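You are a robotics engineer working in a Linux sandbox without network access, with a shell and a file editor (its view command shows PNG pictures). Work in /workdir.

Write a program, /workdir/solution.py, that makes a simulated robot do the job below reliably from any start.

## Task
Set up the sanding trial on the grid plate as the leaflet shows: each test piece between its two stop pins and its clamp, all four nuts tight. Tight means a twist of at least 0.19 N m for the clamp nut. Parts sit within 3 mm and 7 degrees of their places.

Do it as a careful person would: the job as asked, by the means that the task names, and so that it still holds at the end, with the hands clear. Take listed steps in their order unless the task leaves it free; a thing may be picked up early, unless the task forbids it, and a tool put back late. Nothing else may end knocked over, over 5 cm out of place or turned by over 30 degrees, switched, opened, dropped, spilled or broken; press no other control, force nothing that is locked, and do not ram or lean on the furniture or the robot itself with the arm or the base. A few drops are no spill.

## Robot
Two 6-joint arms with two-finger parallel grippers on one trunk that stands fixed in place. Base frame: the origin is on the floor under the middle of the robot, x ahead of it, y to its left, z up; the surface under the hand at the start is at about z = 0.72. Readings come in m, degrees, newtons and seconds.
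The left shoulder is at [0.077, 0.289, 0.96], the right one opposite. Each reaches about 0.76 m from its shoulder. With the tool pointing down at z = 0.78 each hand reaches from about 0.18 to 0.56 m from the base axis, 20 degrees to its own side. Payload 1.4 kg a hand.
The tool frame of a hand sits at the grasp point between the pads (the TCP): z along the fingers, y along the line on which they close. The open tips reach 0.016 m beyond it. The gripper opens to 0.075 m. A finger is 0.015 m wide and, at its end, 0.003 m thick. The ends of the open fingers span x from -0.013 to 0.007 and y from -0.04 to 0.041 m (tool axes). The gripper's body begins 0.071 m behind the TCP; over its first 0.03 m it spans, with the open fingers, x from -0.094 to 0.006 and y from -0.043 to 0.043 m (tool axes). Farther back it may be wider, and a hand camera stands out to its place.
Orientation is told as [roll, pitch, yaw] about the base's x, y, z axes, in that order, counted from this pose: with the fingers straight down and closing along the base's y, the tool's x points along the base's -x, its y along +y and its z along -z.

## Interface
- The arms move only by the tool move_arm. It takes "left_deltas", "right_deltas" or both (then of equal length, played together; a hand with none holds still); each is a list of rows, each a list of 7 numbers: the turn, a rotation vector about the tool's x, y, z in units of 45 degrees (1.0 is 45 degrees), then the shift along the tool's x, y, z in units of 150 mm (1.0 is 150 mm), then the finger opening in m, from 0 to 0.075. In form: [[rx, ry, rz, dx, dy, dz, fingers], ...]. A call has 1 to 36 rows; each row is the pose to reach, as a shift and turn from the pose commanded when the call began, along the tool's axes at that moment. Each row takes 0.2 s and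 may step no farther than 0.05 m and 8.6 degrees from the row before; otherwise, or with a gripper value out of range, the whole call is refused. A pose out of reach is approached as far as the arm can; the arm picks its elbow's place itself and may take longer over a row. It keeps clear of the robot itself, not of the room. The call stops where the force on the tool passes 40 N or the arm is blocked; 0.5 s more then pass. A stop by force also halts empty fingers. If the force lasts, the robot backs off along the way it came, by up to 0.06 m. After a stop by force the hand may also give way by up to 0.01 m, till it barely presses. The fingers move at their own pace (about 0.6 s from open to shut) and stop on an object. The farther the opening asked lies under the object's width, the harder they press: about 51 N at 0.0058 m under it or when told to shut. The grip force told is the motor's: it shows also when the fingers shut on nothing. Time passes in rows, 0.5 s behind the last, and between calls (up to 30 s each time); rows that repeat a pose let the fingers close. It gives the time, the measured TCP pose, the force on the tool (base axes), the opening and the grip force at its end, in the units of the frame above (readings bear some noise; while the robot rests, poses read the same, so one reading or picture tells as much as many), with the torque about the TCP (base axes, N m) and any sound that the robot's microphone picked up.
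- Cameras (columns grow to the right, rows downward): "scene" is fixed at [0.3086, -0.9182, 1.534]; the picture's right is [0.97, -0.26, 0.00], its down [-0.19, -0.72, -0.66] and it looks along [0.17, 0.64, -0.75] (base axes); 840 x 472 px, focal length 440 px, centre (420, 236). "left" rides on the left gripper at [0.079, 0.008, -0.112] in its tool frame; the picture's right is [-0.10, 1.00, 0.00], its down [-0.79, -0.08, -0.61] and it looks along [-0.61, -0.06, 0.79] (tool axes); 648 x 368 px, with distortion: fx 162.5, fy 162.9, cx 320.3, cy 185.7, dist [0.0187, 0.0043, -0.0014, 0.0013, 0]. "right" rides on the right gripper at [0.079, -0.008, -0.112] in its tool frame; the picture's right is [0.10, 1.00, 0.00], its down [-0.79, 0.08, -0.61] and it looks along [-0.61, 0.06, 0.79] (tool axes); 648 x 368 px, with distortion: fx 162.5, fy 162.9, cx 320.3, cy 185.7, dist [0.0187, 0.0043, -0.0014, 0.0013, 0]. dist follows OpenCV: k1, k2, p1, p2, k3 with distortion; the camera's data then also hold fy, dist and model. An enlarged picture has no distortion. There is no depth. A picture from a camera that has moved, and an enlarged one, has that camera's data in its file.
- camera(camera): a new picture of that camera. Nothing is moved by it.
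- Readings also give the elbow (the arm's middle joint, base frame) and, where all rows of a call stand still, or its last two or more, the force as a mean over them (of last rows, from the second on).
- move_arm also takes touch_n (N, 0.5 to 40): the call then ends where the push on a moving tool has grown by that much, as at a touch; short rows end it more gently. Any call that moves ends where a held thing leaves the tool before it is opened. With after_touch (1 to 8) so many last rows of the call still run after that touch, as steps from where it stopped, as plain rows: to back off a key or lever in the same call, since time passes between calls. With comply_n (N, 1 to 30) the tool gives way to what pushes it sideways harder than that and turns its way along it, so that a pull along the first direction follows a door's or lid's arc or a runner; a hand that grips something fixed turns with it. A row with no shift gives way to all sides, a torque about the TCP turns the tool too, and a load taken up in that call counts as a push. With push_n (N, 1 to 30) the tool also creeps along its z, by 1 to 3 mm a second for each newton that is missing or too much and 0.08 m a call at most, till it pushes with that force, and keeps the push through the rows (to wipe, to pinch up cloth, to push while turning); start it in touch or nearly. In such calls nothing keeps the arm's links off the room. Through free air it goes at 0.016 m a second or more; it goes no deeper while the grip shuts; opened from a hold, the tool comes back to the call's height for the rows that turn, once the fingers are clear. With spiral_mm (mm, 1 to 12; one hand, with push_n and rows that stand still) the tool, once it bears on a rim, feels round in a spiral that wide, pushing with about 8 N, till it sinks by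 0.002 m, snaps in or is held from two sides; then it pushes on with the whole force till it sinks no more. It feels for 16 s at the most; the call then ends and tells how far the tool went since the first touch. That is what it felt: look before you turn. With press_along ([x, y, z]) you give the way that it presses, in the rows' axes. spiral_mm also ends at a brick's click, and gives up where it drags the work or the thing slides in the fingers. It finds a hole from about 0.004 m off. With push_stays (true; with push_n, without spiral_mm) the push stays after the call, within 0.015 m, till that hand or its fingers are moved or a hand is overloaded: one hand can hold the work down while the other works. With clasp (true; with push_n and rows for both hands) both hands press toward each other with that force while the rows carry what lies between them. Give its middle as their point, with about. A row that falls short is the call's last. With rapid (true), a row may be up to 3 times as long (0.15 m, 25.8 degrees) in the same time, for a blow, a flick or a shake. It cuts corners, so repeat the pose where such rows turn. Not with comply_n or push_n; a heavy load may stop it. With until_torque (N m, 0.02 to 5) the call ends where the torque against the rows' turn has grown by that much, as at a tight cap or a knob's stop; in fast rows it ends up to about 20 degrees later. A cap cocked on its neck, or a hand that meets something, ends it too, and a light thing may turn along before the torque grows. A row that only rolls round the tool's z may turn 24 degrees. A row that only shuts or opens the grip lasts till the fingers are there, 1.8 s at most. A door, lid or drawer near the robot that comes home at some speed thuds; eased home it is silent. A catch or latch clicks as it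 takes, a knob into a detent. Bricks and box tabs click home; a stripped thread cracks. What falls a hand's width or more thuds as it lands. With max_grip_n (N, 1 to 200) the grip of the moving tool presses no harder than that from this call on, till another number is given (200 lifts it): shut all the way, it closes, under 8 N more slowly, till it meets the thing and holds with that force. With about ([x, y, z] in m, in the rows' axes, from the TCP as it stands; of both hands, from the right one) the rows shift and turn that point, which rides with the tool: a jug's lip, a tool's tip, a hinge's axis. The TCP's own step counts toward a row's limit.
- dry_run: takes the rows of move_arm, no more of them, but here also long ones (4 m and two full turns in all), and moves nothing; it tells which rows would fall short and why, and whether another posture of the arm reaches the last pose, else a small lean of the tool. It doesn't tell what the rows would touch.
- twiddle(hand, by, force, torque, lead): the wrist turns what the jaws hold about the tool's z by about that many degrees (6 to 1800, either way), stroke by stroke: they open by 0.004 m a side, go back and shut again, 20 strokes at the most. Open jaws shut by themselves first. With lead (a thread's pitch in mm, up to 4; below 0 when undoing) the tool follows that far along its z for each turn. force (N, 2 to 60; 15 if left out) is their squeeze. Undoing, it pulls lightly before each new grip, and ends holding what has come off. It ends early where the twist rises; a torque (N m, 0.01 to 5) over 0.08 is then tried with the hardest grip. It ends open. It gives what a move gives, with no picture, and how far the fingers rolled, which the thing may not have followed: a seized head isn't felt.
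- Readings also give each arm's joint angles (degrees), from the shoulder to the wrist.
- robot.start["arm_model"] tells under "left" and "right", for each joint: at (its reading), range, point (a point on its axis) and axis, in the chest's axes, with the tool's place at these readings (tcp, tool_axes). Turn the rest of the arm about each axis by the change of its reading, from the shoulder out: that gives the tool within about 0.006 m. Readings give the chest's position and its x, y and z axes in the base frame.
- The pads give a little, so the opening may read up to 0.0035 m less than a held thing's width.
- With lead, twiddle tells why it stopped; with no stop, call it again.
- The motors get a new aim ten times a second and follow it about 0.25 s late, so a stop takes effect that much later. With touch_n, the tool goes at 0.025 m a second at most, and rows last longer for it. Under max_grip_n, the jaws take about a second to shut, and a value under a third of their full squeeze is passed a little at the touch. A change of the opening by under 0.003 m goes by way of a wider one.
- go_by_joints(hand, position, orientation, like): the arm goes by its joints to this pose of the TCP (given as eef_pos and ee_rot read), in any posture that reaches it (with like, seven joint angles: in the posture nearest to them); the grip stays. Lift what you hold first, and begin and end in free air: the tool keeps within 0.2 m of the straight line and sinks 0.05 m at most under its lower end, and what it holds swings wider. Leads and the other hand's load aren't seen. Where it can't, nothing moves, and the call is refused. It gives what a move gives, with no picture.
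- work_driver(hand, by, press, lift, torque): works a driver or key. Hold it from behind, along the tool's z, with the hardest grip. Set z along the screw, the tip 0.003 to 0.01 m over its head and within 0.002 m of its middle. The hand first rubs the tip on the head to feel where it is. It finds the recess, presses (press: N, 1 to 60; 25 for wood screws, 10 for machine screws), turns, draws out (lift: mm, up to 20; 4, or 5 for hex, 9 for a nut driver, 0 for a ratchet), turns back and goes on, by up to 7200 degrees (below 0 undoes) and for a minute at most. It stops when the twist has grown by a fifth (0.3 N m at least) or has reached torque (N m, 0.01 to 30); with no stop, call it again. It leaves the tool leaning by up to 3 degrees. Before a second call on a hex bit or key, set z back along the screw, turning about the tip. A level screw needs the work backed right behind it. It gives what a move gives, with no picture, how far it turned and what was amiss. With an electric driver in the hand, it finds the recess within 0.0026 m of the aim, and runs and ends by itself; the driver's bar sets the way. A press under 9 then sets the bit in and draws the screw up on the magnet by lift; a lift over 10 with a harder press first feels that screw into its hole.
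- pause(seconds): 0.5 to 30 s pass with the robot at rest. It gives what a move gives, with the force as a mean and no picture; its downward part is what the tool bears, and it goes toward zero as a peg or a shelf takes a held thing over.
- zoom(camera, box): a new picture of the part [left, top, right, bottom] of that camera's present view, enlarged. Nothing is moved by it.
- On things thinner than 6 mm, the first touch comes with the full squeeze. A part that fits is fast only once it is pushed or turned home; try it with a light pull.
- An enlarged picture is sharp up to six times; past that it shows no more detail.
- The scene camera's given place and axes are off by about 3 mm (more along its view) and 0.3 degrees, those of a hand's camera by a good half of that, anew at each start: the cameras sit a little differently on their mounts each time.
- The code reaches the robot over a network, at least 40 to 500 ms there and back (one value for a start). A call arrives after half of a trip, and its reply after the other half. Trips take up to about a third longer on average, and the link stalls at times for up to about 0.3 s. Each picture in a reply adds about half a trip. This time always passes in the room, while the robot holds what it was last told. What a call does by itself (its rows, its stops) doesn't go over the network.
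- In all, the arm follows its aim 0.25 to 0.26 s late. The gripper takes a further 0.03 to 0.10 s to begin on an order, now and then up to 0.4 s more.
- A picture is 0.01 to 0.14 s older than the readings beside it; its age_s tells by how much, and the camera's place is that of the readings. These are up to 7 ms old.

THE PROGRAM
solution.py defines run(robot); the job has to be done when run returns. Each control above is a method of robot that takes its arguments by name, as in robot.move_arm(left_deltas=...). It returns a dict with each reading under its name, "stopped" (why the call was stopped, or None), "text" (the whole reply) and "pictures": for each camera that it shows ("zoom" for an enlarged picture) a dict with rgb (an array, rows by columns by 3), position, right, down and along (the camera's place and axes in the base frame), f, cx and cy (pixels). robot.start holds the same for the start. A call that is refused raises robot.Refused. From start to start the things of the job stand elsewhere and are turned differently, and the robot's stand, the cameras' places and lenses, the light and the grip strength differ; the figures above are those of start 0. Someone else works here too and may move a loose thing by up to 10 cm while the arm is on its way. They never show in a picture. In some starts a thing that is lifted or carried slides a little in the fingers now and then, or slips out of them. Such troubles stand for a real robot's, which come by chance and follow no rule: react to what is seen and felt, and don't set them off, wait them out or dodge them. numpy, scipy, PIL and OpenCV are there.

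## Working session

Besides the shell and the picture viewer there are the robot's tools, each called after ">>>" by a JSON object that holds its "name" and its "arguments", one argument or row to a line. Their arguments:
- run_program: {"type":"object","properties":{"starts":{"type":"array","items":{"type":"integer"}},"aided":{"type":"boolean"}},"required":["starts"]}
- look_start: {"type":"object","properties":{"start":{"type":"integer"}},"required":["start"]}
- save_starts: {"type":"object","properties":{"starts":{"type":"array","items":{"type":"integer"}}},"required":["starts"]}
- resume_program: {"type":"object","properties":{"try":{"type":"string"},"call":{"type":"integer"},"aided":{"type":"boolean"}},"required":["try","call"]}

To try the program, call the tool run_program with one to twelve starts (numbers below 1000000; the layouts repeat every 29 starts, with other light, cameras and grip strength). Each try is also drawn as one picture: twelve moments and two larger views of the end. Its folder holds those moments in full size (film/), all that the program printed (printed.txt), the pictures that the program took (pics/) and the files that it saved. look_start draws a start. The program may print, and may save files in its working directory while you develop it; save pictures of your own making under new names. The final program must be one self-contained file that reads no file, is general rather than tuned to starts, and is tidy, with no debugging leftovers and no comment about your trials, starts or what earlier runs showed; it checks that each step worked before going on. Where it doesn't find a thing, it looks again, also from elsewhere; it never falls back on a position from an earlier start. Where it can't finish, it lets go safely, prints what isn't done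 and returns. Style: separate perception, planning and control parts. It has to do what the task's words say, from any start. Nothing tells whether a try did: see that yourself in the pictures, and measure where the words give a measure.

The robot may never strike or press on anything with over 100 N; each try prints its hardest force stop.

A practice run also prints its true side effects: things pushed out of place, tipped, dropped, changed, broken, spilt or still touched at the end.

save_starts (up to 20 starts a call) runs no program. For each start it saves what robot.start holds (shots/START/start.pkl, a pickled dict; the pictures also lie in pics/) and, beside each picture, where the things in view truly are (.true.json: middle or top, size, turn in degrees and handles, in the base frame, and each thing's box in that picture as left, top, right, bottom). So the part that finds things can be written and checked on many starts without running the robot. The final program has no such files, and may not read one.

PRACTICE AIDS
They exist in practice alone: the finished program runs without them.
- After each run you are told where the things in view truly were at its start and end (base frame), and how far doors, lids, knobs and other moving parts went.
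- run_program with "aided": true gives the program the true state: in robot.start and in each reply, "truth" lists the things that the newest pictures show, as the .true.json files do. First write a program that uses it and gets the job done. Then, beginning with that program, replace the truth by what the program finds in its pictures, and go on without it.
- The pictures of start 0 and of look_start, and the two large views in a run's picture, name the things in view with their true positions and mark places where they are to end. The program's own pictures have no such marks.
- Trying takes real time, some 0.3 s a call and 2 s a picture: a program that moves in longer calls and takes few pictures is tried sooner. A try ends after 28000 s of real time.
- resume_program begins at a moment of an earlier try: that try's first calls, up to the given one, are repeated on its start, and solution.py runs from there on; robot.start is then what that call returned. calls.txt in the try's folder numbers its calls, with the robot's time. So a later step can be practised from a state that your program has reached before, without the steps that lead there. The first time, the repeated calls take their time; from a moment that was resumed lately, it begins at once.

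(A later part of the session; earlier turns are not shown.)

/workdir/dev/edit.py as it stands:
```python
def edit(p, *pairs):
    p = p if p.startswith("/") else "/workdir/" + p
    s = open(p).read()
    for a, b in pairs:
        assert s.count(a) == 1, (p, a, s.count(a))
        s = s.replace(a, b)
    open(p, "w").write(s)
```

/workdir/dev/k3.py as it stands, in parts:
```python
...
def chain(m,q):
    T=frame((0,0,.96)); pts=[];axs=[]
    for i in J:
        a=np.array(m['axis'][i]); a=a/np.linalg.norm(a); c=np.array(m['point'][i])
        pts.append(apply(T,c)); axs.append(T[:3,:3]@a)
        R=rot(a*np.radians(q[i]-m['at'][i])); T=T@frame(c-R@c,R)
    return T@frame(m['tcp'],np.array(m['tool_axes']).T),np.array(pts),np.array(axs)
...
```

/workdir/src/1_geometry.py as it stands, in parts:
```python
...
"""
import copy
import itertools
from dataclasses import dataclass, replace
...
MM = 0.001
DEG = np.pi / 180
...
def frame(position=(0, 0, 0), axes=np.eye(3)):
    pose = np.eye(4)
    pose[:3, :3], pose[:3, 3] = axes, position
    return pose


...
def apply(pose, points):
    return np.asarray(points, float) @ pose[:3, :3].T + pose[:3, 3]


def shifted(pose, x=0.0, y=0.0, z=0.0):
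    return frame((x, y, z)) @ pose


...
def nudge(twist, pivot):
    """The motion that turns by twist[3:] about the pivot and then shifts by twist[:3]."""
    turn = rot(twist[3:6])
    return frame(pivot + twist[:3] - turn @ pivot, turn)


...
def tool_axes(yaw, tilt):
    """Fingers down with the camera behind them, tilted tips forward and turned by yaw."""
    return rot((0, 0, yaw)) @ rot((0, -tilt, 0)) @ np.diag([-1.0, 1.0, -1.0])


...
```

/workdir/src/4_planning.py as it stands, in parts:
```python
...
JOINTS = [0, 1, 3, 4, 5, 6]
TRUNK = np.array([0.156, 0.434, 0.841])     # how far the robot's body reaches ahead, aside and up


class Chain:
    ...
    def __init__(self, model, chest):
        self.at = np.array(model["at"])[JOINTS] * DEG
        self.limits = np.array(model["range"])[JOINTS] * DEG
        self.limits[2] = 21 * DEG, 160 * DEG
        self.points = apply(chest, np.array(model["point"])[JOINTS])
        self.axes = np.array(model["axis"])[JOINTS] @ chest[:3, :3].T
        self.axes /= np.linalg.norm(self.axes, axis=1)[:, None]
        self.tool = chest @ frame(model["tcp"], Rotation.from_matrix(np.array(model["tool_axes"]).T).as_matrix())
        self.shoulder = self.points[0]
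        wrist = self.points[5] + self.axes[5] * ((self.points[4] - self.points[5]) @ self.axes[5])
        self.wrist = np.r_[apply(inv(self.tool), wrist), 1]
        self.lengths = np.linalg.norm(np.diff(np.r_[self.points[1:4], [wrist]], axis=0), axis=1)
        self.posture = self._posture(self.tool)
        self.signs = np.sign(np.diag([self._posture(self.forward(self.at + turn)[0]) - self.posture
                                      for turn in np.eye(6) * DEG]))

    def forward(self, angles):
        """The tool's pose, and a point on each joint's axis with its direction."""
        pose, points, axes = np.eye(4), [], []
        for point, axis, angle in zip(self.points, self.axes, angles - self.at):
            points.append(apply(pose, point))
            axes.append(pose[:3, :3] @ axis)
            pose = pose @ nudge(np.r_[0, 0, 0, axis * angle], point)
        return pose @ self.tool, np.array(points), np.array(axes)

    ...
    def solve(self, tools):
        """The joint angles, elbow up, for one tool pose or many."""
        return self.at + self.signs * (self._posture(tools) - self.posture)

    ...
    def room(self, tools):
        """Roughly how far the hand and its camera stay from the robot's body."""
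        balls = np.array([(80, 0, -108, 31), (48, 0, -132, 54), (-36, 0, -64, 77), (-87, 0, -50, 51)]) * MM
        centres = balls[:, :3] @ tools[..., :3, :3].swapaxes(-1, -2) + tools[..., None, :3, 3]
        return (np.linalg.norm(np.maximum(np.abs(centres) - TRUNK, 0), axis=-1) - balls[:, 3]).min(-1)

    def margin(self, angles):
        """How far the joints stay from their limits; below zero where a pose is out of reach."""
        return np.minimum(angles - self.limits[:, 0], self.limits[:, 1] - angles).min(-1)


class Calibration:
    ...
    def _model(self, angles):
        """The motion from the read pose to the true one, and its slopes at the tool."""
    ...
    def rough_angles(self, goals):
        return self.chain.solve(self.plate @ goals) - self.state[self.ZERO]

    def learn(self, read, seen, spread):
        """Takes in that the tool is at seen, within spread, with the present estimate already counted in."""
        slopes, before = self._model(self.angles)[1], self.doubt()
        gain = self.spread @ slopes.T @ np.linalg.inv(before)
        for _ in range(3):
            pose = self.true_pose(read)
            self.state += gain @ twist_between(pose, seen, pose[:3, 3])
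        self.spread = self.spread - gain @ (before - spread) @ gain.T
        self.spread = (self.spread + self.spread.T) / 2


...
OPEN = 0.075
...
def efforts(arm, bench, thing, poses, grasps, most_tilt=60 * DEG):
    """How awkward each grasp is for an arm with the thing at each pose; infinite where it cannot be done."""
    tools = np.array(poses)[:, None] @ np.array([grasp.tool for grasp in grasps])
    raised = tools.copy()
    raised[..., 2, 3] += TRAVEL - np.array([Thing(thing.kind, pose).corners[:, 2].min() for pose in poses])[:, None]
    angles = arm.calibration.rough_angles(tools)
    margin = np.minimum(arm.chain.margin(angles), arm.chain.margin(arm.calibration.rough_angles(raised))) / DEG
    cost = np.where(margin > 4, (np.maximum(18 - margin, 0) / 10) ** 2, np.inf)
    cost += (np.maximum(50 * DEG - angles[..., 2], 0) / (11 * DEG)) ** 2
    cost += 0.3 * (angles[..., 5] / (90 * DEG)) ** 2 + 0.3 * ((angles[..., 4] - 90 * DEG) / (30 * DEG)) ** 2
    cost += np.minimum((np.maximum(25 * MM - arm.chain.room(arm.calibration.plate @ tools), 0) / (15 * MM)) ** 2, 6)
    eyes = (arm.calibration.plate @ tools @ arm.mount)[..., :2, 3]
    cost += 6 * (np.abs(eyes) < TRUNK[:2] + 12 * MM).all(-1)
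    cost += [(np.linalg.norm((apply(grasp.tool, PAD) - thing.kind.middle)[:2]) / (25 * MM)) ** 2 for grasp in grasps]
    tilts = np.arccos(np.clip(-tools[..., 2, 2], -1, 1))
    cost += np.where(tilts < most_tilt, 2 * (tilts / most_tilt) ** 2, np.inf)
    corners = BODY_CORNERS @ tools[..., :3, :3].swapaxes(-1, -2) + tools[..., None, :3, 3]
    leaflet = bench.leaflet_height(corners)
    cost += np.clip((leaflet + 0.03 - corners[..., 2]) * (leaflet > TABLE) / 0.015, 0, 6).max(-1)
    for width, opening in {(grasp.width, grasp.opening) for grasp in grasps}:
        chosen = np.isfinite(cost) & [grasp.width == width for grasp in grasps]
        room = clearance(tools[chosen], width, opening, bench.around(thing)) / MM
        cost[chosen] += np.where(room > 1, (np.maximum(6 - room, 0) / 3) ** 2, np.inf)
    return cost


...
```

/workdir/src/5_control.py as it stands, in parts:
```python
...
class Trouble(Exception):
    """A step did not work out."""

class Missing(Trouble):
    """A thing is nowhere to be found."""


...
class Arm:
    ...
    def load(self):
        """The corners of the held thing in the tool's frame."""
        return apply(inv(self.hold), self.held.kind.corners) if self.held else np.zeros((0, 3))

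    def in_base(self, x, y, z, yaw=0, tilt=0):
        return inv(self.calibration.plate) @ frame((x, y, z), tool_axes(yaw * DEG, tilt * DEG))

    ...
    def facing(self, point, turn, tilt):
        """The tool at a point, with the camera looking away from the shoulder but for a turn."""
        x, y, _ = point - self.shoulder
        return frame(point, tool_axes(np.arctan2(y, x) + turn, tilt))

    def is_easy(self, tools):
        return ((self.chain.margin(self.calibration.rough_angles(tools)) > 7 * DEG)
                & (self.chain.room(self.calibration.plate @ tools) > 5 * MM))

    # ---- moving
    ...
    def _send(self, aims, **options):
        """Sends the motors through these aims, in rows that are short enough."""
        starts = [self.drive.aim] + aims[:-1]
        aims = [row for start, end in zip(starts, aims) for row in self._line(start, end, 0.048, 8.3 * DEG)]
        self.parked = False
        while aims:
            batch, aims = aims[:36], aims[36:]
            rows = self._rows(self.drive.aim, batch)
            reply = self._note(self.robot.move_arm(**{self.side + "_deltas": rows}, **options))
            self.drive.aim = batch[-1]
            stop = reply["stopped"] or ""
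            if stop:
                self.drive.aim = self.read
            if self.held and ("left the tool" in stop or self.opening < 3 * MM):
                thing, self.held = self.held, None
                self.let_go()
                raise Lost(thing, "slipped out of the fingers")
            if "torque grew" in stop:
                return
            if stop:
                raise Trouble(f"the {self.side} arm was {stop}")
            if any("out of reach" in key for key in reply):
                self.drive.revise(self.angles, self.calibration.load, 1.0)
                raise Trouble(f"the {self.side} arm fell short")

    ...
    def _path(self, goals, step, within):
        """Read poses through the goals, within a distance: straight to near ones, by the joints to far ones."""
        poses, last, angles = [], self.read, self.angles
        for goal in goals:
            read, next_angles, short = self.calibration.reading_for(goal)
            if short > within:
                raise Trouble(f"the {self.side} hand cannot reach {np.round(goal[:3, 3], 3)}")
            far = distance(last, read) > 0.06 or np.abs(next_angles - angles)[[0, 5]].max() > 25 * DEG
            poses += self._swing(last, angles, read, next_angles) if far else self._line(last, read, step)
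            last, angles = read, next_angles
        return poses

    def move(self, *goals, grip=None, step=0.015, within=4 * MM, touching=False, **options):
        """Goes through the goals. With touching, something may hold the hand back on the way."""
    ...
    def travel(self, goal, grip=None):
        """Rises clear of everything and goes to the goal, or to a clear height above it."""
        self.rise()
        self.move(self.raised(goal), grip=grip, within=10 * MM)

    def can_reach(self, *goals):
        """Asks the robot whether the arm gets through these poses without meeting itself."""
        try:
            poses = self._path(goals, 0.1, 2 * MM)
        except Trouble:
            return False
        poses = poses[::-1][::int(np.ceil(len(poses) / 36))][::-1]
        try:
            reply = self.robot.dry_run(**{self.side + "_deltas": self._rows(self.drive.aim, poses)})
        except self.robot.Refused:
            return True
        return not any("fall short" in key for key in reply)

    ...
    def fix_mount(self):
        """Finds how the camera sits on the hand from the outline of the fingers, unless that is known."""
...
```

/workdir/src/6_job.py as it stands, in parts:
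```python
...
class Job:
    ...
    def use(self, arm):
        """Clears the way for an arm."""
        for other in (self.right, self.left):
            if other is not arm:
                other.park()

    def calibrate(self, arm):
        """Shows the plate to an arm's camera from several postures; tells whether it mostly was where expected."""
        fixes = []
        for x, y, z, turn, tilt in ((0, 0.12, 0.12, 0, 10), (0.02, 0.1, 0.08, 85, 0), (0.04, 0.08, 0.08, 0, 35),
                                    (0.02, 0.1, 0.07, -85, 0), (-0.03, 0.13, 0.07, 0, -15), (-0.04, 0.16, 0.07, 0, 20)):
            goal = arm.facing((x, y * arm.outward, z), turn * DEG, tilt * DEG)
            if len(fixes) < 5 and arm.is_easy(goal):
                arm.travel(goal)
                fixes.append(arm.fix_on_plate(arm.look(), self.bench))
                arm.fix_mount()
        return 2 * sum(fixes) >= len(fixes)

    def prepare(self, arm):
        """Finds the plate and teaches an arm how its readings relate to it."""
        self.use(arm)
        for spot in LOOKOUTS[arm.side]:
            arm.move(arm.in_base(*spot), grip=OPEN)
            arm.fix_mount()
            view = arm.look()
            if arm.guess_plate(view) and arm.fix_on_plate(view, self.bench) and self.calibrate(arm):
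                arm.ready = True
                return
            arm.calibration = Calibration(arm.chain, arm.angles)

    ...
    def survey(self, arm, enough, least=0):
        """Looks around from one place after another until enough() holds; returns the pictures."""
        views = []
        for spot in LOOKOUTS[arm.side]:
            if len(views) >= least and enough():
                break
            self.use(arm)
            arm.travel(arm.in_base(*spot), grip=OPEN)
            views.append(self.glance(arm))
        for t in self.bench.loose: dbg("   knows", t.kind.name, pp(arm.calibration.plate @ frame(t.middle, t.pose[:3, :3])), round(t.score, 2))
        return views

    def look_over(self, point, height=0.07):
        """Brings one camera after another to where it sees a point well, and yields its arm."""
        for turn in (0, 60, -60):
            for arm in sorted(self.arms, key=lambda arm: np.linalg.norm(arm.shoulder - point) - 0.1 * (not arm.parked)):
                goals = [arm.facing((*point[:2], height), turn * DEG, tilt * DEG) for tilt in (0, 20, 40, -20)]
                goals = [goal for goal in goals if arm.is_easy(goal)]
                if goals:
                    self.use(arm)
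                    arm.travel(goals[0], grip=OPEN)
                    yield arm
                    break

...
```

```bash
cd /workdir; sed -n '421,$p' src/6_job.py
```

```text
            arm.take(nut, hold)
            try:
                twist = self.stroke(arm, tools(max(height - 2.5 * MM, -1.5 * MM)), twists)
                dbg("      stroke", twist, round(height / MM, 1), tw(twist_between(place, nut.pose, place[:3, 3]))[:5], arm.force, arm.opening)
            finally:
                arm.let_go(14 * MM)
            if twist and height < 2.5 * MM:
                return twist
            height = max(height - advance, 0)
            arm.move(*tools(height + 3 * MM)[::3][::-1])
        raise Trouble("the nut does not get tight")

    # ---- the steps

    def carry_out(self, step):
        if not self.started:
            arm, place = self.fetch(step.kind, step.place)
            if step.kind is PIN:
                self.slide_home(arm, place, -PIN.corners[:, 2].min())
            elif step.kind is CLAMP:
                self.slide_home(arm, place, STUD.size[2])
            elif step.kind is NUT:
                self.set_on_stud(arm, place)
            else:
                self.lay_against_pins(arm, place)
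        if step.kind is NUT:
            twist = self.tighten(step.place)
            self.book(step, self.started.pop())
            print(f"The nut at {step.letter} is tightened to {twist:.2f} N m")
        else:
            arm.let_go()
            arm.rise()
            if not self.confirm(arm, step, min(1.9 + 0.15 * len(self.tried), 2.6) * MM):
                raise Trouble(f"the {step.kind.name} does not sit well")

    def free_hands(self):
        """Puts down on the table whatever a hand still holds, and lifts the hands clear."""
        for arm in self.arms:
            try:
                arm.rise()
            except Trouble:
                arm.let_go()
                arm.rise()
                raise
            if arm.held:
                thing = arm.held
                places = free_places(self.bench, thing, thing.pose, pose_to_leave(thing))
                grasp = Grasp(arm.hold, arm.opening, arm.opening + 10 * MM)
                costs = efforts(arm, self.bench, thing, places, [grasp])[:, 0]
                ranked = [places[k] for k in np.argsort(costs + [3 * distance(place, thing.pose) for place in places])]
                self.put_down(arm, next((place for place in ranked[:40] if arm.can_reach(
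                    arm.raised(place @ arm.hold), shifted(place, x=-8 * MM, z=-8 * MM) @ arm.hold)), ranked[0]))

    def attempt(self, step):
        """Carries a step out, starting it anew when it goes wrong."""
        lost, self.tried = None, []
        for _ in range(10):
            dbg("STEP", step.kind.name, step.letter)
            try:
                self.free_hands()
                if lost:
                    self.look_for(lost)
                lost = None
                return self.carry_out(step)
            except (Trouble, self.robot.Refused, np.linalg.LinAlgError, cv2.error) as trouble:
                dbg("!!", trouble)
                lost, reason = getattr(trouble, "thing", lost), trouble
                if isinstance(trouble, Missing):
                    break
        raise Trouble(reason)

    def inspect(self, within):
        """Looks again at the test pieces and the clamps that have no nut yet; tells whether all are still in place."""
        count = len(self.done)
        for letter, y, *_ in STATIONS:
            steps = [step for step in self.steps
                     if step in self.done and step.letter == letter and step.kind is not PIN]
            arm = next(self.look_over(np.array([STUD_X + 0.06, y, 0])), None)
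            for step in steps[:1 if steps[-1].kind is NUT else 2] if arm else ():
                self.confirm(arm, step, within)
                if step not in self.done: dbg("!! inspection", step.kind.name, step.letter)
        return len(self.done) == count

    def get_ready(self):
        for arm, kinds in ((self.left, PIECES), (self.right, (PIN, CLAMP, NUT))):
            self.prepare(arm)
            if arm.ready:
                self.arms.insert(0, arm)
                self.survey(arm, lambda: all(len(self.bench.of_kind(kind)) >= self.wanted(kind) for kind in kinds), 3)
        if not self.arms:
            raise Trouble("the grid plate was not found")

    def do(self):
        self.get_ready()
        for left_out in ((CLAMP, NUT), (NUT,), ()):
            for _ in range(3):
                for step in self.steps:
                    if step not in self.done and step.kind not in left_out:
                        self.attempt(step)
                if self.inspect((2.7 if left_out else 3.0) * MM):
                    break


def run(robot):
    job = Job(robot)
    for part in (job.do, job.free_hands, lambda: job.use(None)):
        try:
            part()
        except Exception as trouble:    # whatever has gone wrong, the hands still let go and withdraw
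            dbg(_tb.format_exc())
            print("Stopped:", trouble)
    for step in job.steps:
        if step not in job.done:
            print(f"Not done: {step.kind.name} at {step.letter}")
```

```bash
cd /workdir; sed -n 288,390p src/3_perception.py; cat dev/recorder.py; cat dev/plantest.py; cat dev/nohand.py; cat dev/reach.py; cat dev/edit.py
```

```text
            state = state - np.linalg.solve(information, slopes.T @ (trust * miss) + weight @ state)
    allowed = np.where(marks.is_edge, 0.3 * MM * view.scale(pivot), 2 * marks.noise)
    close = np.abs(misses(state)) < np.clip(allowed, 1.5, np.where(marks.is_edge, 2.2, np.inf))
    return Fit(state[:6], np.linalg.inv(information)[:6, :6],
               (close * marks.is_edge).sum() / max(marks.sought, 12), int((close * (1 - marks.is_edge)).sum()) // 2)


def fit_plate(view, things, clamps, prior, pivot):
    """Fits the plate, as far as it shows between the things, and the clamps that sit on its studs."""
    view = view.without([thing for thing in things if thing not in clamps])
    face = view.without(clamps)
    on_studs = [shifted(clamp.pose, *min(STUD_FEET - clamp.pose[:3, 3], key=np.linalg.norm))
                for clamp in clamps if distance(clamp.pose, view.pose) < 0.2]
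    outlines = [apply(pose, solid) for pose in on_studs for solid in (CLAMP.solids[0], CLAMP.faces[0][0])]
    sideways = twist_map(frame(pivot), np.zeros(3))[:2]
    doubt = np.sqrt(np.trace(sideways @ prior @ sideways.T))

    def measure(pose, reach):
        marks = [rim_marks(face, pose, reach)]
        if reach < 13 * MM:
            marks.append(hole_marks(face, pose, reach))
            for solid in outlines:
                marks.append(outline_marks(view, [apply(pose, solid)], "blue", max(2, reach * view.scale(solid[0]))))
                marks[-1].noise *= 3
        if reach < 3 * MM:
            marks.append(letter_marks(face, pose))
        return Marks.join(marks)

    reaches = [r * MM for r in (50, 30, 16) if doubt > r * MM / 3] + [np.clip(4 * doubt, 6 * MM, 12 * MM), 2.5 * MM]
    fits = [fit_model(view, measure, reaches[first:], prior, pivot) for first in range(len(reaches) - 1)]
    return max(fits, key=lambda fit: fit.spots + 10 * fit.edges)


def fit_solids(view, groups, reach, prior, pivot):
    """Fits groups of (solids, colour) that move as one, starting from up to reach off."""
    def measure(motion, pixels):
        return Marks.join([outline_marks(view, [apply(motion, s) for s in solids], colour, pixels)
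                           for solids, colour in groups])

    first = max(4.0, reach * view.scale(groups[0][0][0].mean(0)))
    return fit_model(view, measure, np.geomspace(first, 3, 4), prior, pivot)


def find_plate(view):
    """How well the picture shows the plate, a grey rectangle on green, and its rough pose in the view's frame."""
    step = 6 * MM
    xs, ys = np.arange(0.1, 0.8, step), np.arange(-0.8, 0.5, step)
    height = TABLE_HEIGHT - TABLE
    colours = view.colours()
    votes = view.at(np.stack(np.meshgrid(xs, ys, height, indexing="ij"), -1)[:, :, 0],
                    (colours["grey"] & ~colours["black"]) * 1.0 - colours["green"])
    x, y = np.meshgrid(*[np.arange(-42, 43) * step] * 2, indexing="ij")
    best, pose = 0.0, None
    for yaw in np.arange(-45, 46, 3) * DEG:
        u, v = x * np.cos(yaw) + y * np.sin(yaw), y * np.cos(yaw) - x * np.sin(yaw)
        outside = np.maximum(np.maximum(PLATE_NEAR - u, u - PLATE_FAR), np.abs(v) - PLATE_SIDE)
        inner, ring = outside < 0, (outside > 0) & (outside < 0.02)
        shape = inner / inner.sum() - ring / ring.sum()
        match = cv2.filter2D(votes, -1, shape.astype(np.float32), borderType=cv2.BORDER_CONSTANT)[xs < 0.6]
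        i, j = np.unravel_index(match.argmax(), match.shape)
        if match[i, j] > best:
            best, pose = match[i, j], level(xs[i], ys[j], height, yaw)
    return best, pose


def surface_at(points):
    x, y = points[..., 0], points[..., 1]
    return np.where((PLATE_NEAR < x) & (x < PLATE_FAR) & (np.abs(y) < PLATE_SIDE), 0.0, TABLE)


def colour_mask(view, kind):
    """The pixels that may belong to a kind of part. Glare makes black look grey, which counts off the plate."""
    colours = view.colours()
    if kind is RACK:
        return colours["wood"] | colours["black"]
    if kind.vivid:
        return colours[kind.colour]
    x, y = np.meshgrid(np.linspace(PLATE_NEAR, PLATE_FAR, 9), np.linspace(-PLATE_SIDE, PLATE_SIDE, 13))
    points = np.array([(*spot, z) for spot in zip(x.ravel(), y.ravel()) for z in (TABLE, 0)])
    points = points[apply(inv(view.pose), points)[:, 2] > 0.02]
    on_plate = cv2.dilate(view.silhouette([points] if len(points) else []), np.ones((5, 5), np.uint8)) > 0
    return (colours["black"] & (kind.colour == "black")) | (colours["grey"] & ~on_plate)


def landing(view, pixel, height):
    """Where the ray through a pixel comes down to a height over the plate, else over the table."""
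    spot = view.on_level(pixel, height)
    return spot if spot is None or surface_at(spot) > TABLE else view.on_level(pixel, height + TABLE)


def find_things(view, kind):
    """Everything in a picture that has the colour and the silhouette of an upright part of a kind."""
    rest = kind.resting()
    mask = (colour_mask(view, kind) & (view.hidden == 0)).astype(np.uint8)
    votes = ((2.0 * mask - 1) * (view.hidden == 0)).astype(np.float32)
    solids = [apply(rest, solid) for solid in kind.solids]
    middle = np.concatenate(solids).mean(0)
    count, _, stats, centres = cv2.connectedComponentsWithStats(mask)
    found = []
    for blob in range(1, count):
        spot = landing(view, centres[blob], middle[2]) if stats[blob, 4] >= 12 else None
        if spot is None or np.linalg.norm(spot[:2]) > 0.8:
            continue

# ---- development harness (not part of the final program)
import pickle as _pickle, sys as _sys, traceback as _tb, time as _time
DEBUG = {"log": [], "t": 0.0, "out": _sys.stdout, "n": 0, "snap": None}
RESUME = None
def _pack(o):
    if isinstance(o, dict):
        return {k: (("png", cv2.imencode(".png", v)[1].tobytes()) if k == "rgb" else _pack(v)) for k, v in o.items()}
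    return o
class _Pickler(_pickle.Pickler):
    def persistent_id(self, o):
        if isinstance(o, type) and globals().get(o.__name__) is o and o.__module__ == Kind.__module__: return ("class", o.__name__)
        if isinstance(o, Kind): return ("kind", o.name)
        if type(o).__name__ in ("Recorder", "Replay"): return ("robot", None)
class _Unpickler(_pickle.Unpickler):
    def persistent_load(self, key):
        if key[0] == "class": return globals()[key[1]]
        if key[0] == "kind": return [k for k in globals().values() if isinstance(k, Kind) and k.name == key[1]][0]
        return DEBUG["robot"]
_attempt, _init = Job.attempt, Job.__init__
def _attempt2(self, step, *a):
    if DEBUG["snap"]:
        for arm in self.arms: arm.wide.log = arm.wide.log[:1, :1]
        with open(f"{DEBUG['snap']}/snap_{DEBUG['n']}.pkl", "wb") as f: _Pickler(f).dump(self.__dict__)
    return _attempt(self, step, *a)
Job.attempt = _attempt2
def _init2(self, robot):
    if not RESUME: return _init(self, robot)
    DEBUG["robot"] = robot; DEBUG["n"] = robot.n = RESUME[1]
    self.__dict__.update(_Unpickler(open(f"{RESUME[0]}/snap_{RESUME[1]}.pkl", "rb")).load())
    Job.get_ready = lambda self: None
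    for k, v in Bench().__dict__.items(): self.bench.__dict__.setdefault(k, v)
Job.__init__ = _init2
_note0 = Arm._note
def _note2(self, reply):
    self.force = np.array(reply[self.side + "_force"]); return _note0(self, reply)
Arm._note = _note2
class Recorder:
    def __init__(self, robot):
        self._robot, self.start, self.Refused = robot, robot.start, robot.Refused
        self._f = open("calls.pkl", "wb"); _pickle.dump(_pack(dict(self.start)), self._f); self.n = 0
    def __getattr__(self, name):
        def call(**kw):
            self.n += 1; DEBUG["n"] = self.n
            try: r = getattr(self._robot, name)(**kw)
            except self.Refused as e:
                _pickle.dump((name, kw, str(e)), self._f); self._f.flush(); dbg("REFUSED", name, e); raise
            DEBUG["t"] = r.get("time_s", DEBUG["t"]); DEBUG["last"] = r
            _pickle.dump((name, kw, _pack(dict(r))), self._f); self._f.flush()
            extra = [l for l in r["text"].split("\n") if name not in ("zoom", "camera") and not any(l.startswith(p) for p in ("left_", "right_", "chest", "time_s", "left joints allow", "right joints allow", "every row is in"))]
            if extra or r["stopped"]: dbg("        >>", name, extra or r["stopped"])
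            return r
        return call
def dbg(*a, quiet=None):
    if quiet: DEBUG["quiet"] = quiet; return
    with np.printoptions(precision=2, suppress=True, linewidth=200):
        print(f"#{DEBUG.get('n', 0)} {DEBUG['t']:.0f}s", *a, file=DEBUG["out"], flush=True)
def tw(t): return np.asarray(t)[:6] * [1e3, 1e3, 1e3, 1 / DEG, 1 / DEG, 1 / DEG]
def pp(T): return np.r_[T[:3, 3] * 1e3, np.round(rotvec(T) / DEG, 1)]
_run = run
def run(robot):
    DEBUG["out"] = open("dbg.txt", "w"); DEBUG["snap"] = "."
    try: _run(Recorder(robot))
    except Exception as e:
        dbg(_tb.format_exc()); print("CRASH", repr(e))
"""Offline: does every thing of the known layouts have a plan?"""
import sys; sys.path.insert(0,'/workdir/dev')
from replay import *
import json
m = program(); np.set_printoptions(precision=2, suppress=True, linewidth=200)
from prog import *
class R:
    def __init__(s, start): s.start = start
def world(s):
    start = pickle.load(open(f'/workdir/shots/{s}/start.pkl', 'rb'))
    job = Job(R(start))
    plate = None; job.arms = [job.right, job.left]
    for c in ('scene', 'left', 'right'):
        pic = start['pictures'][c]
        match, plate = find_plate(View(pic, colour_cast(pic["rgb"])))
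        if match > 0.9: break
    if plate is None: return None
    for arm in job.arms: arm.calibration = Calibration(arm.chain, arm.angles, plate)
    T = {}
    for c in ('scene', 'left', 'right'):
        for t in json.load(open(f'/workdir/shots/{s}/pics/000_{c}.true.json'))['things']: T[(t['name'], tuple(t['centre']))] = t
    for t in T.values():
        kind = {'beech': BEECH, 'primed': PRIMED, 'brass': BRASS, 'lacquered': LACQUERED, 'stop': PIN, 'side': CLAMP}[t['name'].split()[0]]
        x, y, z = t['centre']
        if kind is PIN: pose = level(x, y, 0.741)
        else: pose = level(x, y, 0.72, (t['yaw'] + 90) * DEG) @ kind.resting()
        job.bench.loose.append(Thing(kind, inv(plate) @ pose, seated=kind is PIN))
    b = apply(plate, job.bench.spots)
    job.bench.bare[:] = (b[..., 0] > 0.2) & (b[..., 0] < 0.65) & (np.abs(b[..., 1] + 0.2) < 0.55) & ~((job.bench.spots[..., 0] > 0.24) & (np.abs(job.bench.spots[..., 1]) < 0.2))
    return job, plate
if __name__ == "__main__":
  for s in range(15):
    w = world(s)
    if w is None: print(s, "no plate"); continue
    job, plate = w
    print(s, "plate", m.pp(plate))
    for step in job.steps:
        if step.kind in PIECES or (step.kind is CLAMP):
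            thing = job.bench.of_kind(step.kind)[0]
            legs = plan_legs(job.arms, job.bench, thing, step.place, 0.014, [])
            leg = next(legs, None)
            q = m.DEBUG.get("quiet")
            if leg is None: print("   ", step.kind.name, step.letter, "NO PLAN")
            elif q[4] > 4 or not leg.final or "v" in sys.argv: print("   ", step.kind.name, step.letter, *q[1:])
            job.bench.loose.remove(thing); job.bench.placed.append(Thing(step.kind, step.place))
        elif step.kind is PIN:
            thing = job.find(PIN, step.place)[0]
            leg = next(plan_legs(job.arms, job.bench, thing, step.place, 0.014, []), None); q = m.DEBUG.get("quiet")
            if leg is None: print("   ", step.kind.name, step.letter, "NO PLAN")
            elif q[4] > 4 or not leg.final or "v" in sys.argv: print("   ", step.kind.name, step.letter, *q[1:])
            job.bench.loose.remove(thing); job.bench.placed.append(Thing(step.kind, step.place, seated=True))
        else:
            print("    nut", step.letter, [(arm.side, round(np.arcsin(hold[0, 2]) / DEG), len(turning_range(arm, step.place, hold)) * 5) for arm, hold in ways_to_turn(job.arms, step.place)[:1]], end="\n" if step.letter == "D" else "")
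import sys; sys.path.insert(0,'/workdir/dev')
from replay import *
import io, contextlib
folder = sorted(glob.glob("/workdir/runs/" + sys.argv[1] + "*"))[0]
m = program(source=folder + "/solution.py"); m.DEBUG["out"] = open("/dev/null", "w")
choose = m.Job.choose_leg
def choose2(self, things, goal):
    if m.DEBUG["n"] >= int(sys.argv[2]):
        for arm in self.arms: arm.wide.log = arm.wide.log[:1, :1]
        with open(f"/tmp/state_{sys.argv[1]}.pkl", "wb") as f: m._Pickler(f).dump((self.__dict__, things, goal))
        raise End("saved")
    return choose(self, things, goal)
m.Job.choose_leg = choose2
try: m._run(Replay(folder, m.DEBUG))
except End as e: print(e)
import sys; sys.path.insert(0,'/workdir/dev')
from plantest import *
start = pickle.load(open(f'/workdir/shots/27/start.pkl', 'rb'))
job = Job(R(start)); c = job.right.chain
print(c.lengths, c.shoulder, "elbow offset", (c.at - c.signs * c.posture)[2] / DEG)
for z in (0.735, 0.75, 0.78):
  print("pad z", z)
  for tilt in range(0, 95, 10):
    row = []
    for el in (50, 40, 30, 25, 22):
        best = 0
        for r in np.arange(0.3, 0.85, 0.002):
            axes = tool_axes(0, tilt * DEG)
            T = frame(np.array([0.077 + r, -0.289, z]) - axes @ PAD, axes)
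            a = c.solve(T)
            if a[2] > el * DEG: best = r; ab = a
        row.append(round(best, 3))
    print("  tilt", tilt, row, np.round(ab / DEG), "body low", round(apply(T, BODY_CORNERS)[:, 2].min(), 3))
def edit(p, *pairs):
    p = p if p.startswith("/") else "/workdir/" + p
    s = open(p).read()
    for a, b in pairs:
        assert s.count(a) == 1, (p, a, s.count(a))
        s = s.replace(a, b)
    open(p, "w").write(s)
```

```bash
cd /workdir; cat dev/rooms.py dev/layouts.py; ls dev; ls /tmp/*.pkl; ls runs | tail -20
```

```text
"""rooms.py RUN call…: the room of the hand at these calls, read and true, and along the rows sent."""
import sys; sys.path.insert(0,'/workdir/dev')
from replay import *
folder = sorted(glob.glob("/workdir/runs/" + sys.argv[1] + "*"))[0]; calls = [int(a) for a in sys.argv[2:]]
m = program(source=folder + "/solution.py"); m.DEBUG["out"] = open("/tmp/show.txt", "w")
np.set_printoptions(precision=1, suppress=True, linewidth=200)
rows = m.Arm._rows
def rows2(self, base, poses):
    if m.DEBUG["n"] + 1 in calls:
        print("call", m.DEBUG["n"] + 1, self.side, "plate", m.pp(self.calibration.plate), "zero", self.calibration.state[self.calibration.ZERO] / m.DEG)
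        for k, p in enumerate([self.read] + list(poses)):
            a = self.chain.solve(p); t = self.calibration.plate @ self.calibration._model(a)[0] @ p
            if k < 12 or k == len(poses): print("  ", k, "read", p[:3, 3] * 1e3, "room", round(self.chain.room(p) * 1e3), "true", t[:3, 3] * 1e3, "room", round(self.chain.room(t) * 1e3), "cam", (t @ self.mount)[:3, 3] * 1e3, np.round(a / m.DEG))
    return rows(self, base, poses)
m.Arm._rows = rows2
try: m._run(Replay(folder, m.DEBUG, stop=max(calls)))
except End as e: print(e)
import sys; sys.path.insert(0,'/workdir/dev')
from plantest import *
for s in range(29):
    start = pickle.load(open(f'/workdir/shots/{s}/start.pkl', 'rb'))
    T = {}
    for c in ('scene', 'left', 'right'):
        for t in json.load(open(f'/workdir/shots/{s}/pics/000_{c}.true.json'))['things']: T[(t['name'], tuple(t['centre']))] = t
    R_, L_ = np.array([0.077, -0.289]), np.array([0.077, 0.289])
    out = []
    for n in ('stop', 'side', 'clamp', 'beech', 'primed', 'brass', 'lacq'):
        P = np.array([t['centre'][:2] for t in T.values() if t['name'].startswith(n)])
        if not len(P): continue
        dr, dl = np.linalg.norm(P - R_, axis=1), np.linalg.norm(P - L_, axis=1)
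        out.append(f"{n[:4]} " + (f"{dr.min():.2f}-{dr.max():.2f}" if len(P) > 1 else f"L{dl[0]:.2f}/R{dr[0]:.2f}"))
    plate = None
    for c in ('scene', 'left', 'right'):
        pic = start['pictures'][c]
        match, plate = find_plate(View(pic, colour_cast(pic["rgb"])))
        if match > 0.9: break
    print(s, "plate", None if plate is None else np.round(plate[:2, 3], 2), *out, sep=" | ")
job = Job(R(start)); c = job.right.chain
print(c.lengths, c.shoulder, c.points[1], c.limits / DEG, start["arm_model"]["right"]["range"], apply(inv(c.tool), c.points))
cm1.py
cm2.py
cm3.py
cm_029_start13.pkl
cm_029_start14.pkl
cm_029_start3.pkl
cm_029_start5.pkl
cm_029_start6.pkl
cmd.py
collect.py
edit.py
ev_022_start12.pkl
ev_022_start3.pkl
ev_022_start7.pkl
ev_025.pkl
evcheck.py
exp1.py
exp10.py
exp11.py
exp2.py
exp3.py
exp4.py
exp5.py
exp6.py
exp7.py
exp8.py
exp9.py
expdrop.py
expnotight.py
expprobe.py
exprelay.py
extract.py
fits.pkl
grey_033_start0.pkl
grey_033_start9.pkl
grey_034_start1.pkl
grey_034_start10.pkl
grey_034_start11.pkl
grey_035_start0.pkl
grey_035_start13.pkl
grey_035_start8.pkl
greytest.py
k1.py
k2.py
k3.py
layouts.py
loss_033_start0.pkl
loss_033_start9.pkl
loss_034_start1.pkl
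loss_034_start10.pkl
loss_034_start11.pkl
loss_035_start0.pkl
loss_035_start13.pkl
loss_035_start8.pkl
losses.py
m1.py
m10.py
m11.py
m12.py
m2.py
m3.py
m4.py
m5.py
m6.py
m7.py
m8.py
m9.py
maptest.py
moves.py
mv1.py
mv_029_start13.pkl
mv_029_start14.pkl
mv_029_start3.pkl
mv_029_start5.pkl
mv_029_start6.pkl
nohand.py
paths.py
pics.py
plantest.py
platecheck.py
platetest.py
plot.py
probefit.py
proto.py
reach.py
recorder.py
refit.py
replay.py
resumed.py
rooms.py
same.py
searchtest.py
seg.sh
shoulders.py
show.py
snap.py
solution_035.py
solution_041.py
stats.py
sum.sh
track.py
tune.py
util.py
v1.py
v2.py
v3.py
v4.py
v5.py
/tmp/fits_042_start22.pkl
/tmp/fits_042_start23.pkl
/tmp/fits_042_start24.pkl
/tmp/fits_042_start25.pkl
/tmp/keep.pkl
/tmp/searches.pkl
/tmp/state_042_start23.pkl
/tmp/state_042_start24.pkl
039_start36
040_start32
040_start41
040_start46
041_start19
041_start20
041_start21
041_start22
041_start23
041_start24
041_start25
041_start26
041_start27
041_start28
042_start22
042_start23
042_start24
042_start25
042_start27
044_start24
```

```bash
cd /workdir; cp -r src src_bak_044; cat > /tmp/e1.py <<'EOF'
import sys; sys.path.insert(0,'/workdir/dev')
from edit import edit
edit("src/1_geometry.py", ("import copy\n", "import contextlib\nimport copy\n"))
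edit("src/4_planning.py",
("""        self.tool = chest @ frame(model["tcp"]""", """        self.hinges = np.zeros((6, 4, 4))
        self.hinges[:, :3, :3] = np.cross(np.eye(3), self.axes[:, None])
        self.hinges[:, :3, 3] = np.cross(self.points, self.axes)
        self.tool = chest @ frame(model["tcp"]"""),
('''        """The tool's pose, and a point on each joint's axis with its direction."""
        pose, points, axes = np.eye(4), [], []
        for point, axis, angle in zip(self.points, self.axes, angles - self.at):
            points.append(apply(pose, point))
            axes.append(pose[:3, :3] @ axis)
            pose = pose @ nudge(np.r_[0, 0, 0, axis * angle], point)
''', '''        """The tool's pose, and a point on each joint's axis with its direction, for one posture or many."""
        pose, points, axes = np.eye(4), [], []
        turns = np.moveaxis(angles - self.at, -1, 0)[..., None, None]
        for point, axis, hinge, turn in zip(self.points, self.axes, self.hinges, turns):
            pose = pose @ (np.eye(4) + np.sin(turn) * hinge + (1 - np.cos(turn)) * (hinge @ hinge))
            points.append(pose[..., :3, :3] @ point + pose[..., :3, 3])
            axes.append(pose[..., :3, :3] @ axis)
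'''),
('''        """Roughly how far the hand and its camera stay from the robot's body."""''',
 '''        """Roughly how far the hand and its camera stay from the robot's body and from the arm's own post."""'''),
('''        return (np.linalg.norm(np.maximum(np.abs(centres) - TRUNK, 0), axis=-1) - balls[:, 3]).min(-1)
''', '''        body = np.linalg.norm(np.maximum(np.abs(centres) - TRUNK, 0), axis=-1)
        post = np.linalg.norm((centres - self.shoulder)[..., :2], axis=-1) - POST
        return (np.minimum(body, post) - balls[:, 3]).min(-1)
'''),
('''aside and up
''', '''aside and up
POST = 0.052                                # the radius of the post that carries an arm
'''),
('''    def learn(self, read, seen, spread):''', '''    def in_base(self, goals):
        """Where poses truly are in the base frame, given that the readings are right amid the arm's range."""
        usual = frame(self.chain.shoulder + (0.35, 0, -0.15), tool_axes(0, 0))
        true = self.plate @ self._model(self.chain.solve(usual))[0] @ usual
        return shifted(self.plate, *(usual - true)[:3, 3]) @ goals

    def room(self, goals):
        """The hand's room from the robot's body: the true one, or the one that the robot reckons with."""
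        reckoned = self.chain.room(self.chain.forward(self.rough_angles(goals))[0]) + 6 * MM
        return np.minimum(self.chain.room(self.in_base(goals)), reckoned)

    def learn(self, read, seen, spread):'''),
('''    cost += np.minimum((np.maximum(25 * MM - arm.chain.room(arm.calibration.plate @ tools), 0) / (15 * MM)) ** 2, 6)
    eyes = (arm.calibration.plate @ tools @ arm.mount)[..., :2, 3]
''', '''    room = arm.calibration.room(tools) / MM
    cost += (np.maximum(25 - room, 0) / 15) ** 2 + (np.maximum(8 - room, 0) / 3) ** 2
    eyes = arm.calibration.in_base(tools @ arm.mount)[..., :2, 3]
'''),
)
edit("src/5_control.py",
('''class Missing(Trouble):''', '''class Short(Trouble):
    """A hand does not get to its goal, for the end of its reach or for the robot's own body."""


class Missing(Trouble):'''),
('''        return ((self.chain.margin(self.calibration.rough_angles(tools)) > 7 * DEG)
                & (self.chain.room(self.calibration.plate @ tools) > 5 * MM))
''', '''        margin = self.chain.margin(self.calibration.rough_angles(tools))
        return (margin > 7 * DEG) & (self.calibration.room(tools) > 8 * MM)
'''),
('''raise Trouble(f"the {self.side} arm fell short")''', '''raise Short(f"the {self.side} arm fell short")'''),
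('''raise Trouble(f"the {self.side} hand cannot reach''', '''raise Short(f"the {self.side} hand cannot reach'''),
('''        except Trouble:
            return False
        poses = poses[::-1]''', '''        except Short:
            return False
        poses = poses[::-1]'''),
('''    def can_reach(self, *goals):''', '''    def peer_from(self, goal):
        """Goes to a place to look from, or as near to it as the arm gets."""
        with contextlib.suppress(Short):
            self.travel(goal, grip=OPEN)

    def can_reach(self, *goals):'''),
)
edit("src/6_job.py",
('''                arm.travel(goal)
                fixes''', '''                arm.peer_from(goal)
                fixes'''),
('''            arm.move(arm.in_base(*spot), grip=OPEN)
            arm.fix_mount()''', '''            with contextlib.suppress(Short):
                arm.move(arm.in_base(*spot), grip=OPEN)
            arm.fix_mount()'''),
('''            arm.travel(arm.in_base(*spot), grip=OPEN)
            views''', '''            arm.peer_from(arm.in_base(*spot))
            views'''),
('''                goals = [arm.facing((*point[:2], height), turn * DEG, tilt * DEG) for tilt in (0, 20, 40, -20)]
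                goals = [goal for goal in goals if arm.is_easy(goal)]
                if goals:
                    self.use(arm)
                    arm.travel(goals[0], grip=OPEN)
''', '''                inward = (arm.shoulder - point)[:2] / np.linalg.norm((arm.shoulder - point)[:2])
                goals = np.array([arm.facing((*point[:2] + back * inward, height), turn * DEG, tilt * DEG)
                                  for back in (0, 0.06, -0.05, 0.12) for tilt in (0, 20, 40, -20)])
                goals = goals[arm.is_easy(goals)]
                if len(goals):
                    self.use(arm)
                    arm.peer_from(goals[0])
'''),
)
EOF
python3 /tmp/e1.py; grep -n "in_base" src/*.py | head -20; python3 - <<'EOF'
import json
for c in ('scene','left','right'):
    d=json.load(open(f'/workdir/shots/27/pics/000_{c}.true.json'))
    print(c, [(t['name'], t['centre']) for t in d['things']])
EOF
grep -i "rack" runs/042_start27/*.txt | head; ls runs/042_start27 | head -30
```

```text
src/4_planning.py:164:    def in_base(self, goals):
src/4_planning.py:173:        return np.minimum(self.chain.room(self.in_base(goals)), reckoned)
src/4_planning.py:322:    eyes = arm.calibration.in_base(tools @ arm.mount)[..., :2, 3]
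src/5_control.py:68:    def in_base(self, x, y, z, yaw=0, tilt=0):
src/5_control.py:208:            self.travel(self.in_base(0.24, 0.54 * self.outward, 0.9, 35 * self.outward))
src/6_job.py:54:                arm.move(arm.in_base(*spot), grip=OPEN)
src/6_job.py:77:            arm.peer_from(arm.in_base(*spot))
scene [('beech test piece', [0.385, 0.006, 0.734]), ('stop pin', [0.678, -0.5, 0.743]), ('stop pin', [0.676, -0.54, 0.743]), ('side clamp', [0.304, -0.47, 0.725]), ('primed test piece', [0.332, 0.117, 0.734]), ('stop pin', [0.674, -0.579, 0.743]), ('stop pin', [0.672, -0.619, 0.743]), ('side clamp', [0.333, -0.582, 0.725]), ('brass test piece', [0.69, 0.003, 0.734]), ('stop pin', [0.718, -0.502, 0.743]), ('stop pin', [0.716, -0.542, 0.743]), ('side clamp', [0.455, -0.52, 0.725]), ('lacquered test piece', [0.442, 0.141, 0.734]), ('stop pin', [0.714, -0.582, 0.743]), ('stop pin', [0.712, -0.622, 0.743]), ('side clamp', [0.424, -0.585, 0.725])]
left [('beech test piece', [0.385, 0.006, 0.734]), ('stop pin', [0.678, -0.5, 0.743]), ('stop pin', [0.676, -0.54, 0.743]), ('side clamp', [0.304, -0.47, 0.725]), ('primed test piece', [0.332, 0.117, 0.734]), ('stop pin', [0.674, -0.579, 0.743]), ('stop pin', [0.672, -0.619, 0.743]), ('side clamp', [0.333, -0.582, 0.725]), ('brass test piece', [0.69, 0.003, 0.734]), ('stop pin', [0.718, -0.502, 0.743]), ('stop pin', [0.716, -0.542, 0.743]), ('side clamp', [0.455, -0.52, 0.725]), ('lacquered test piece', [0.442, 0.141, 0.734]), ('stop pin', [0.714, -0.582, 0.743]), ('stop pin', [0.712, -0.622, 0.743]), ('side clamp', [0.424, -0.585, 0.725])]
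right [('beech test piece', [0.385, 0.006, 0.734]), ('stop pin', [0.678, -0.5, 0.743]), ('stop pin', [0.676, -0.54, 0.743]), ('side clamp', [0.304, -0.47, 0.725]), ('primed test piece', [0.332, 0.117, 0.734]), ('stop pin', [0.674, -0.579, 0.743]), ('stop pin', [0.672, -0.619, 0.743]), ('side clamp', [0.333, -0.582, 0.725]), ('brass test piece', [0.69, 0.003, 0.734]), ('stop pin', [0.718, -0.502, 0.743]), ('stop pin', [0.716, -0.542, 0.743]), ('side clamp', [0.455, -0.52, 0.725]), ('lacquered test piece', [0.442, 0.141, 0.734]), ('stop pin', [0.714, -0.582, 0.743]), ('stop pin', [0.712, -0.622, 0.743]), ('side clamp', [0.424, -0.585, 0.725])]
runs/042_start27/dbg.txt:#38 72s    knows pin rack [ 672.82 -567.95  717.01   -0.      1.1    -3.7 ] 0.92
runs/042_start27/dbg.txt:#50 93s    knows pin rack [ 673.64 -568.05  717.13   -0.      1.1    -3.8 ] 0.84
runs/042_start27/dbg.txt:#69 149s    knows pin rack [ 673.34 -568.63  717.27    0.      1.1    -4.3 ] 0.92
runs/042_start27/dbg.txt:#88 204s    knows pin rack [ 673.21 -570.08  717.21    0.      1.1    -3.7 ] 0.88
runs/042_start27/dbg.txt:#107 258s    knows pin rack [ 672.69 -570.33  717.26    0.      1.1    -3.7 ] 0.82
runs/042_start27/dbg.txt:#126 312s    knows pin rack [ 672.46 -570.21  717.3     0.      1.1    -4.4 ] 0.9
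runs/042_start27/dbg.txt:#134 350s    knows pin rack [ 720.   -560.04  722.23   -0.1     0.9    -2.7 ] 0.78
runs/042_start27/dbg.txt:#163 384s    knows pin rack [ 671.39 -570.14  716.39    0.1     1.1    -3.9 ] 0.67
runs/042_start27/dbg.txt:#163 384s    knows pin rack [ 718.96 -558.59  721.9    -0.1     0.8    -2.7 ] 0.67
runs/042_start27/dbg.txt:#192 420s    knows pin rack [ 671.49 -569.87  716.24    0.1     1.1    -3.9 ] 0.67
calls.pkl
calls.txt
dbg.txt
film
film.png
pics
printed.txt
snap_163.pkl
snap_192.pkl
snap_38.pkl
solution.py
```

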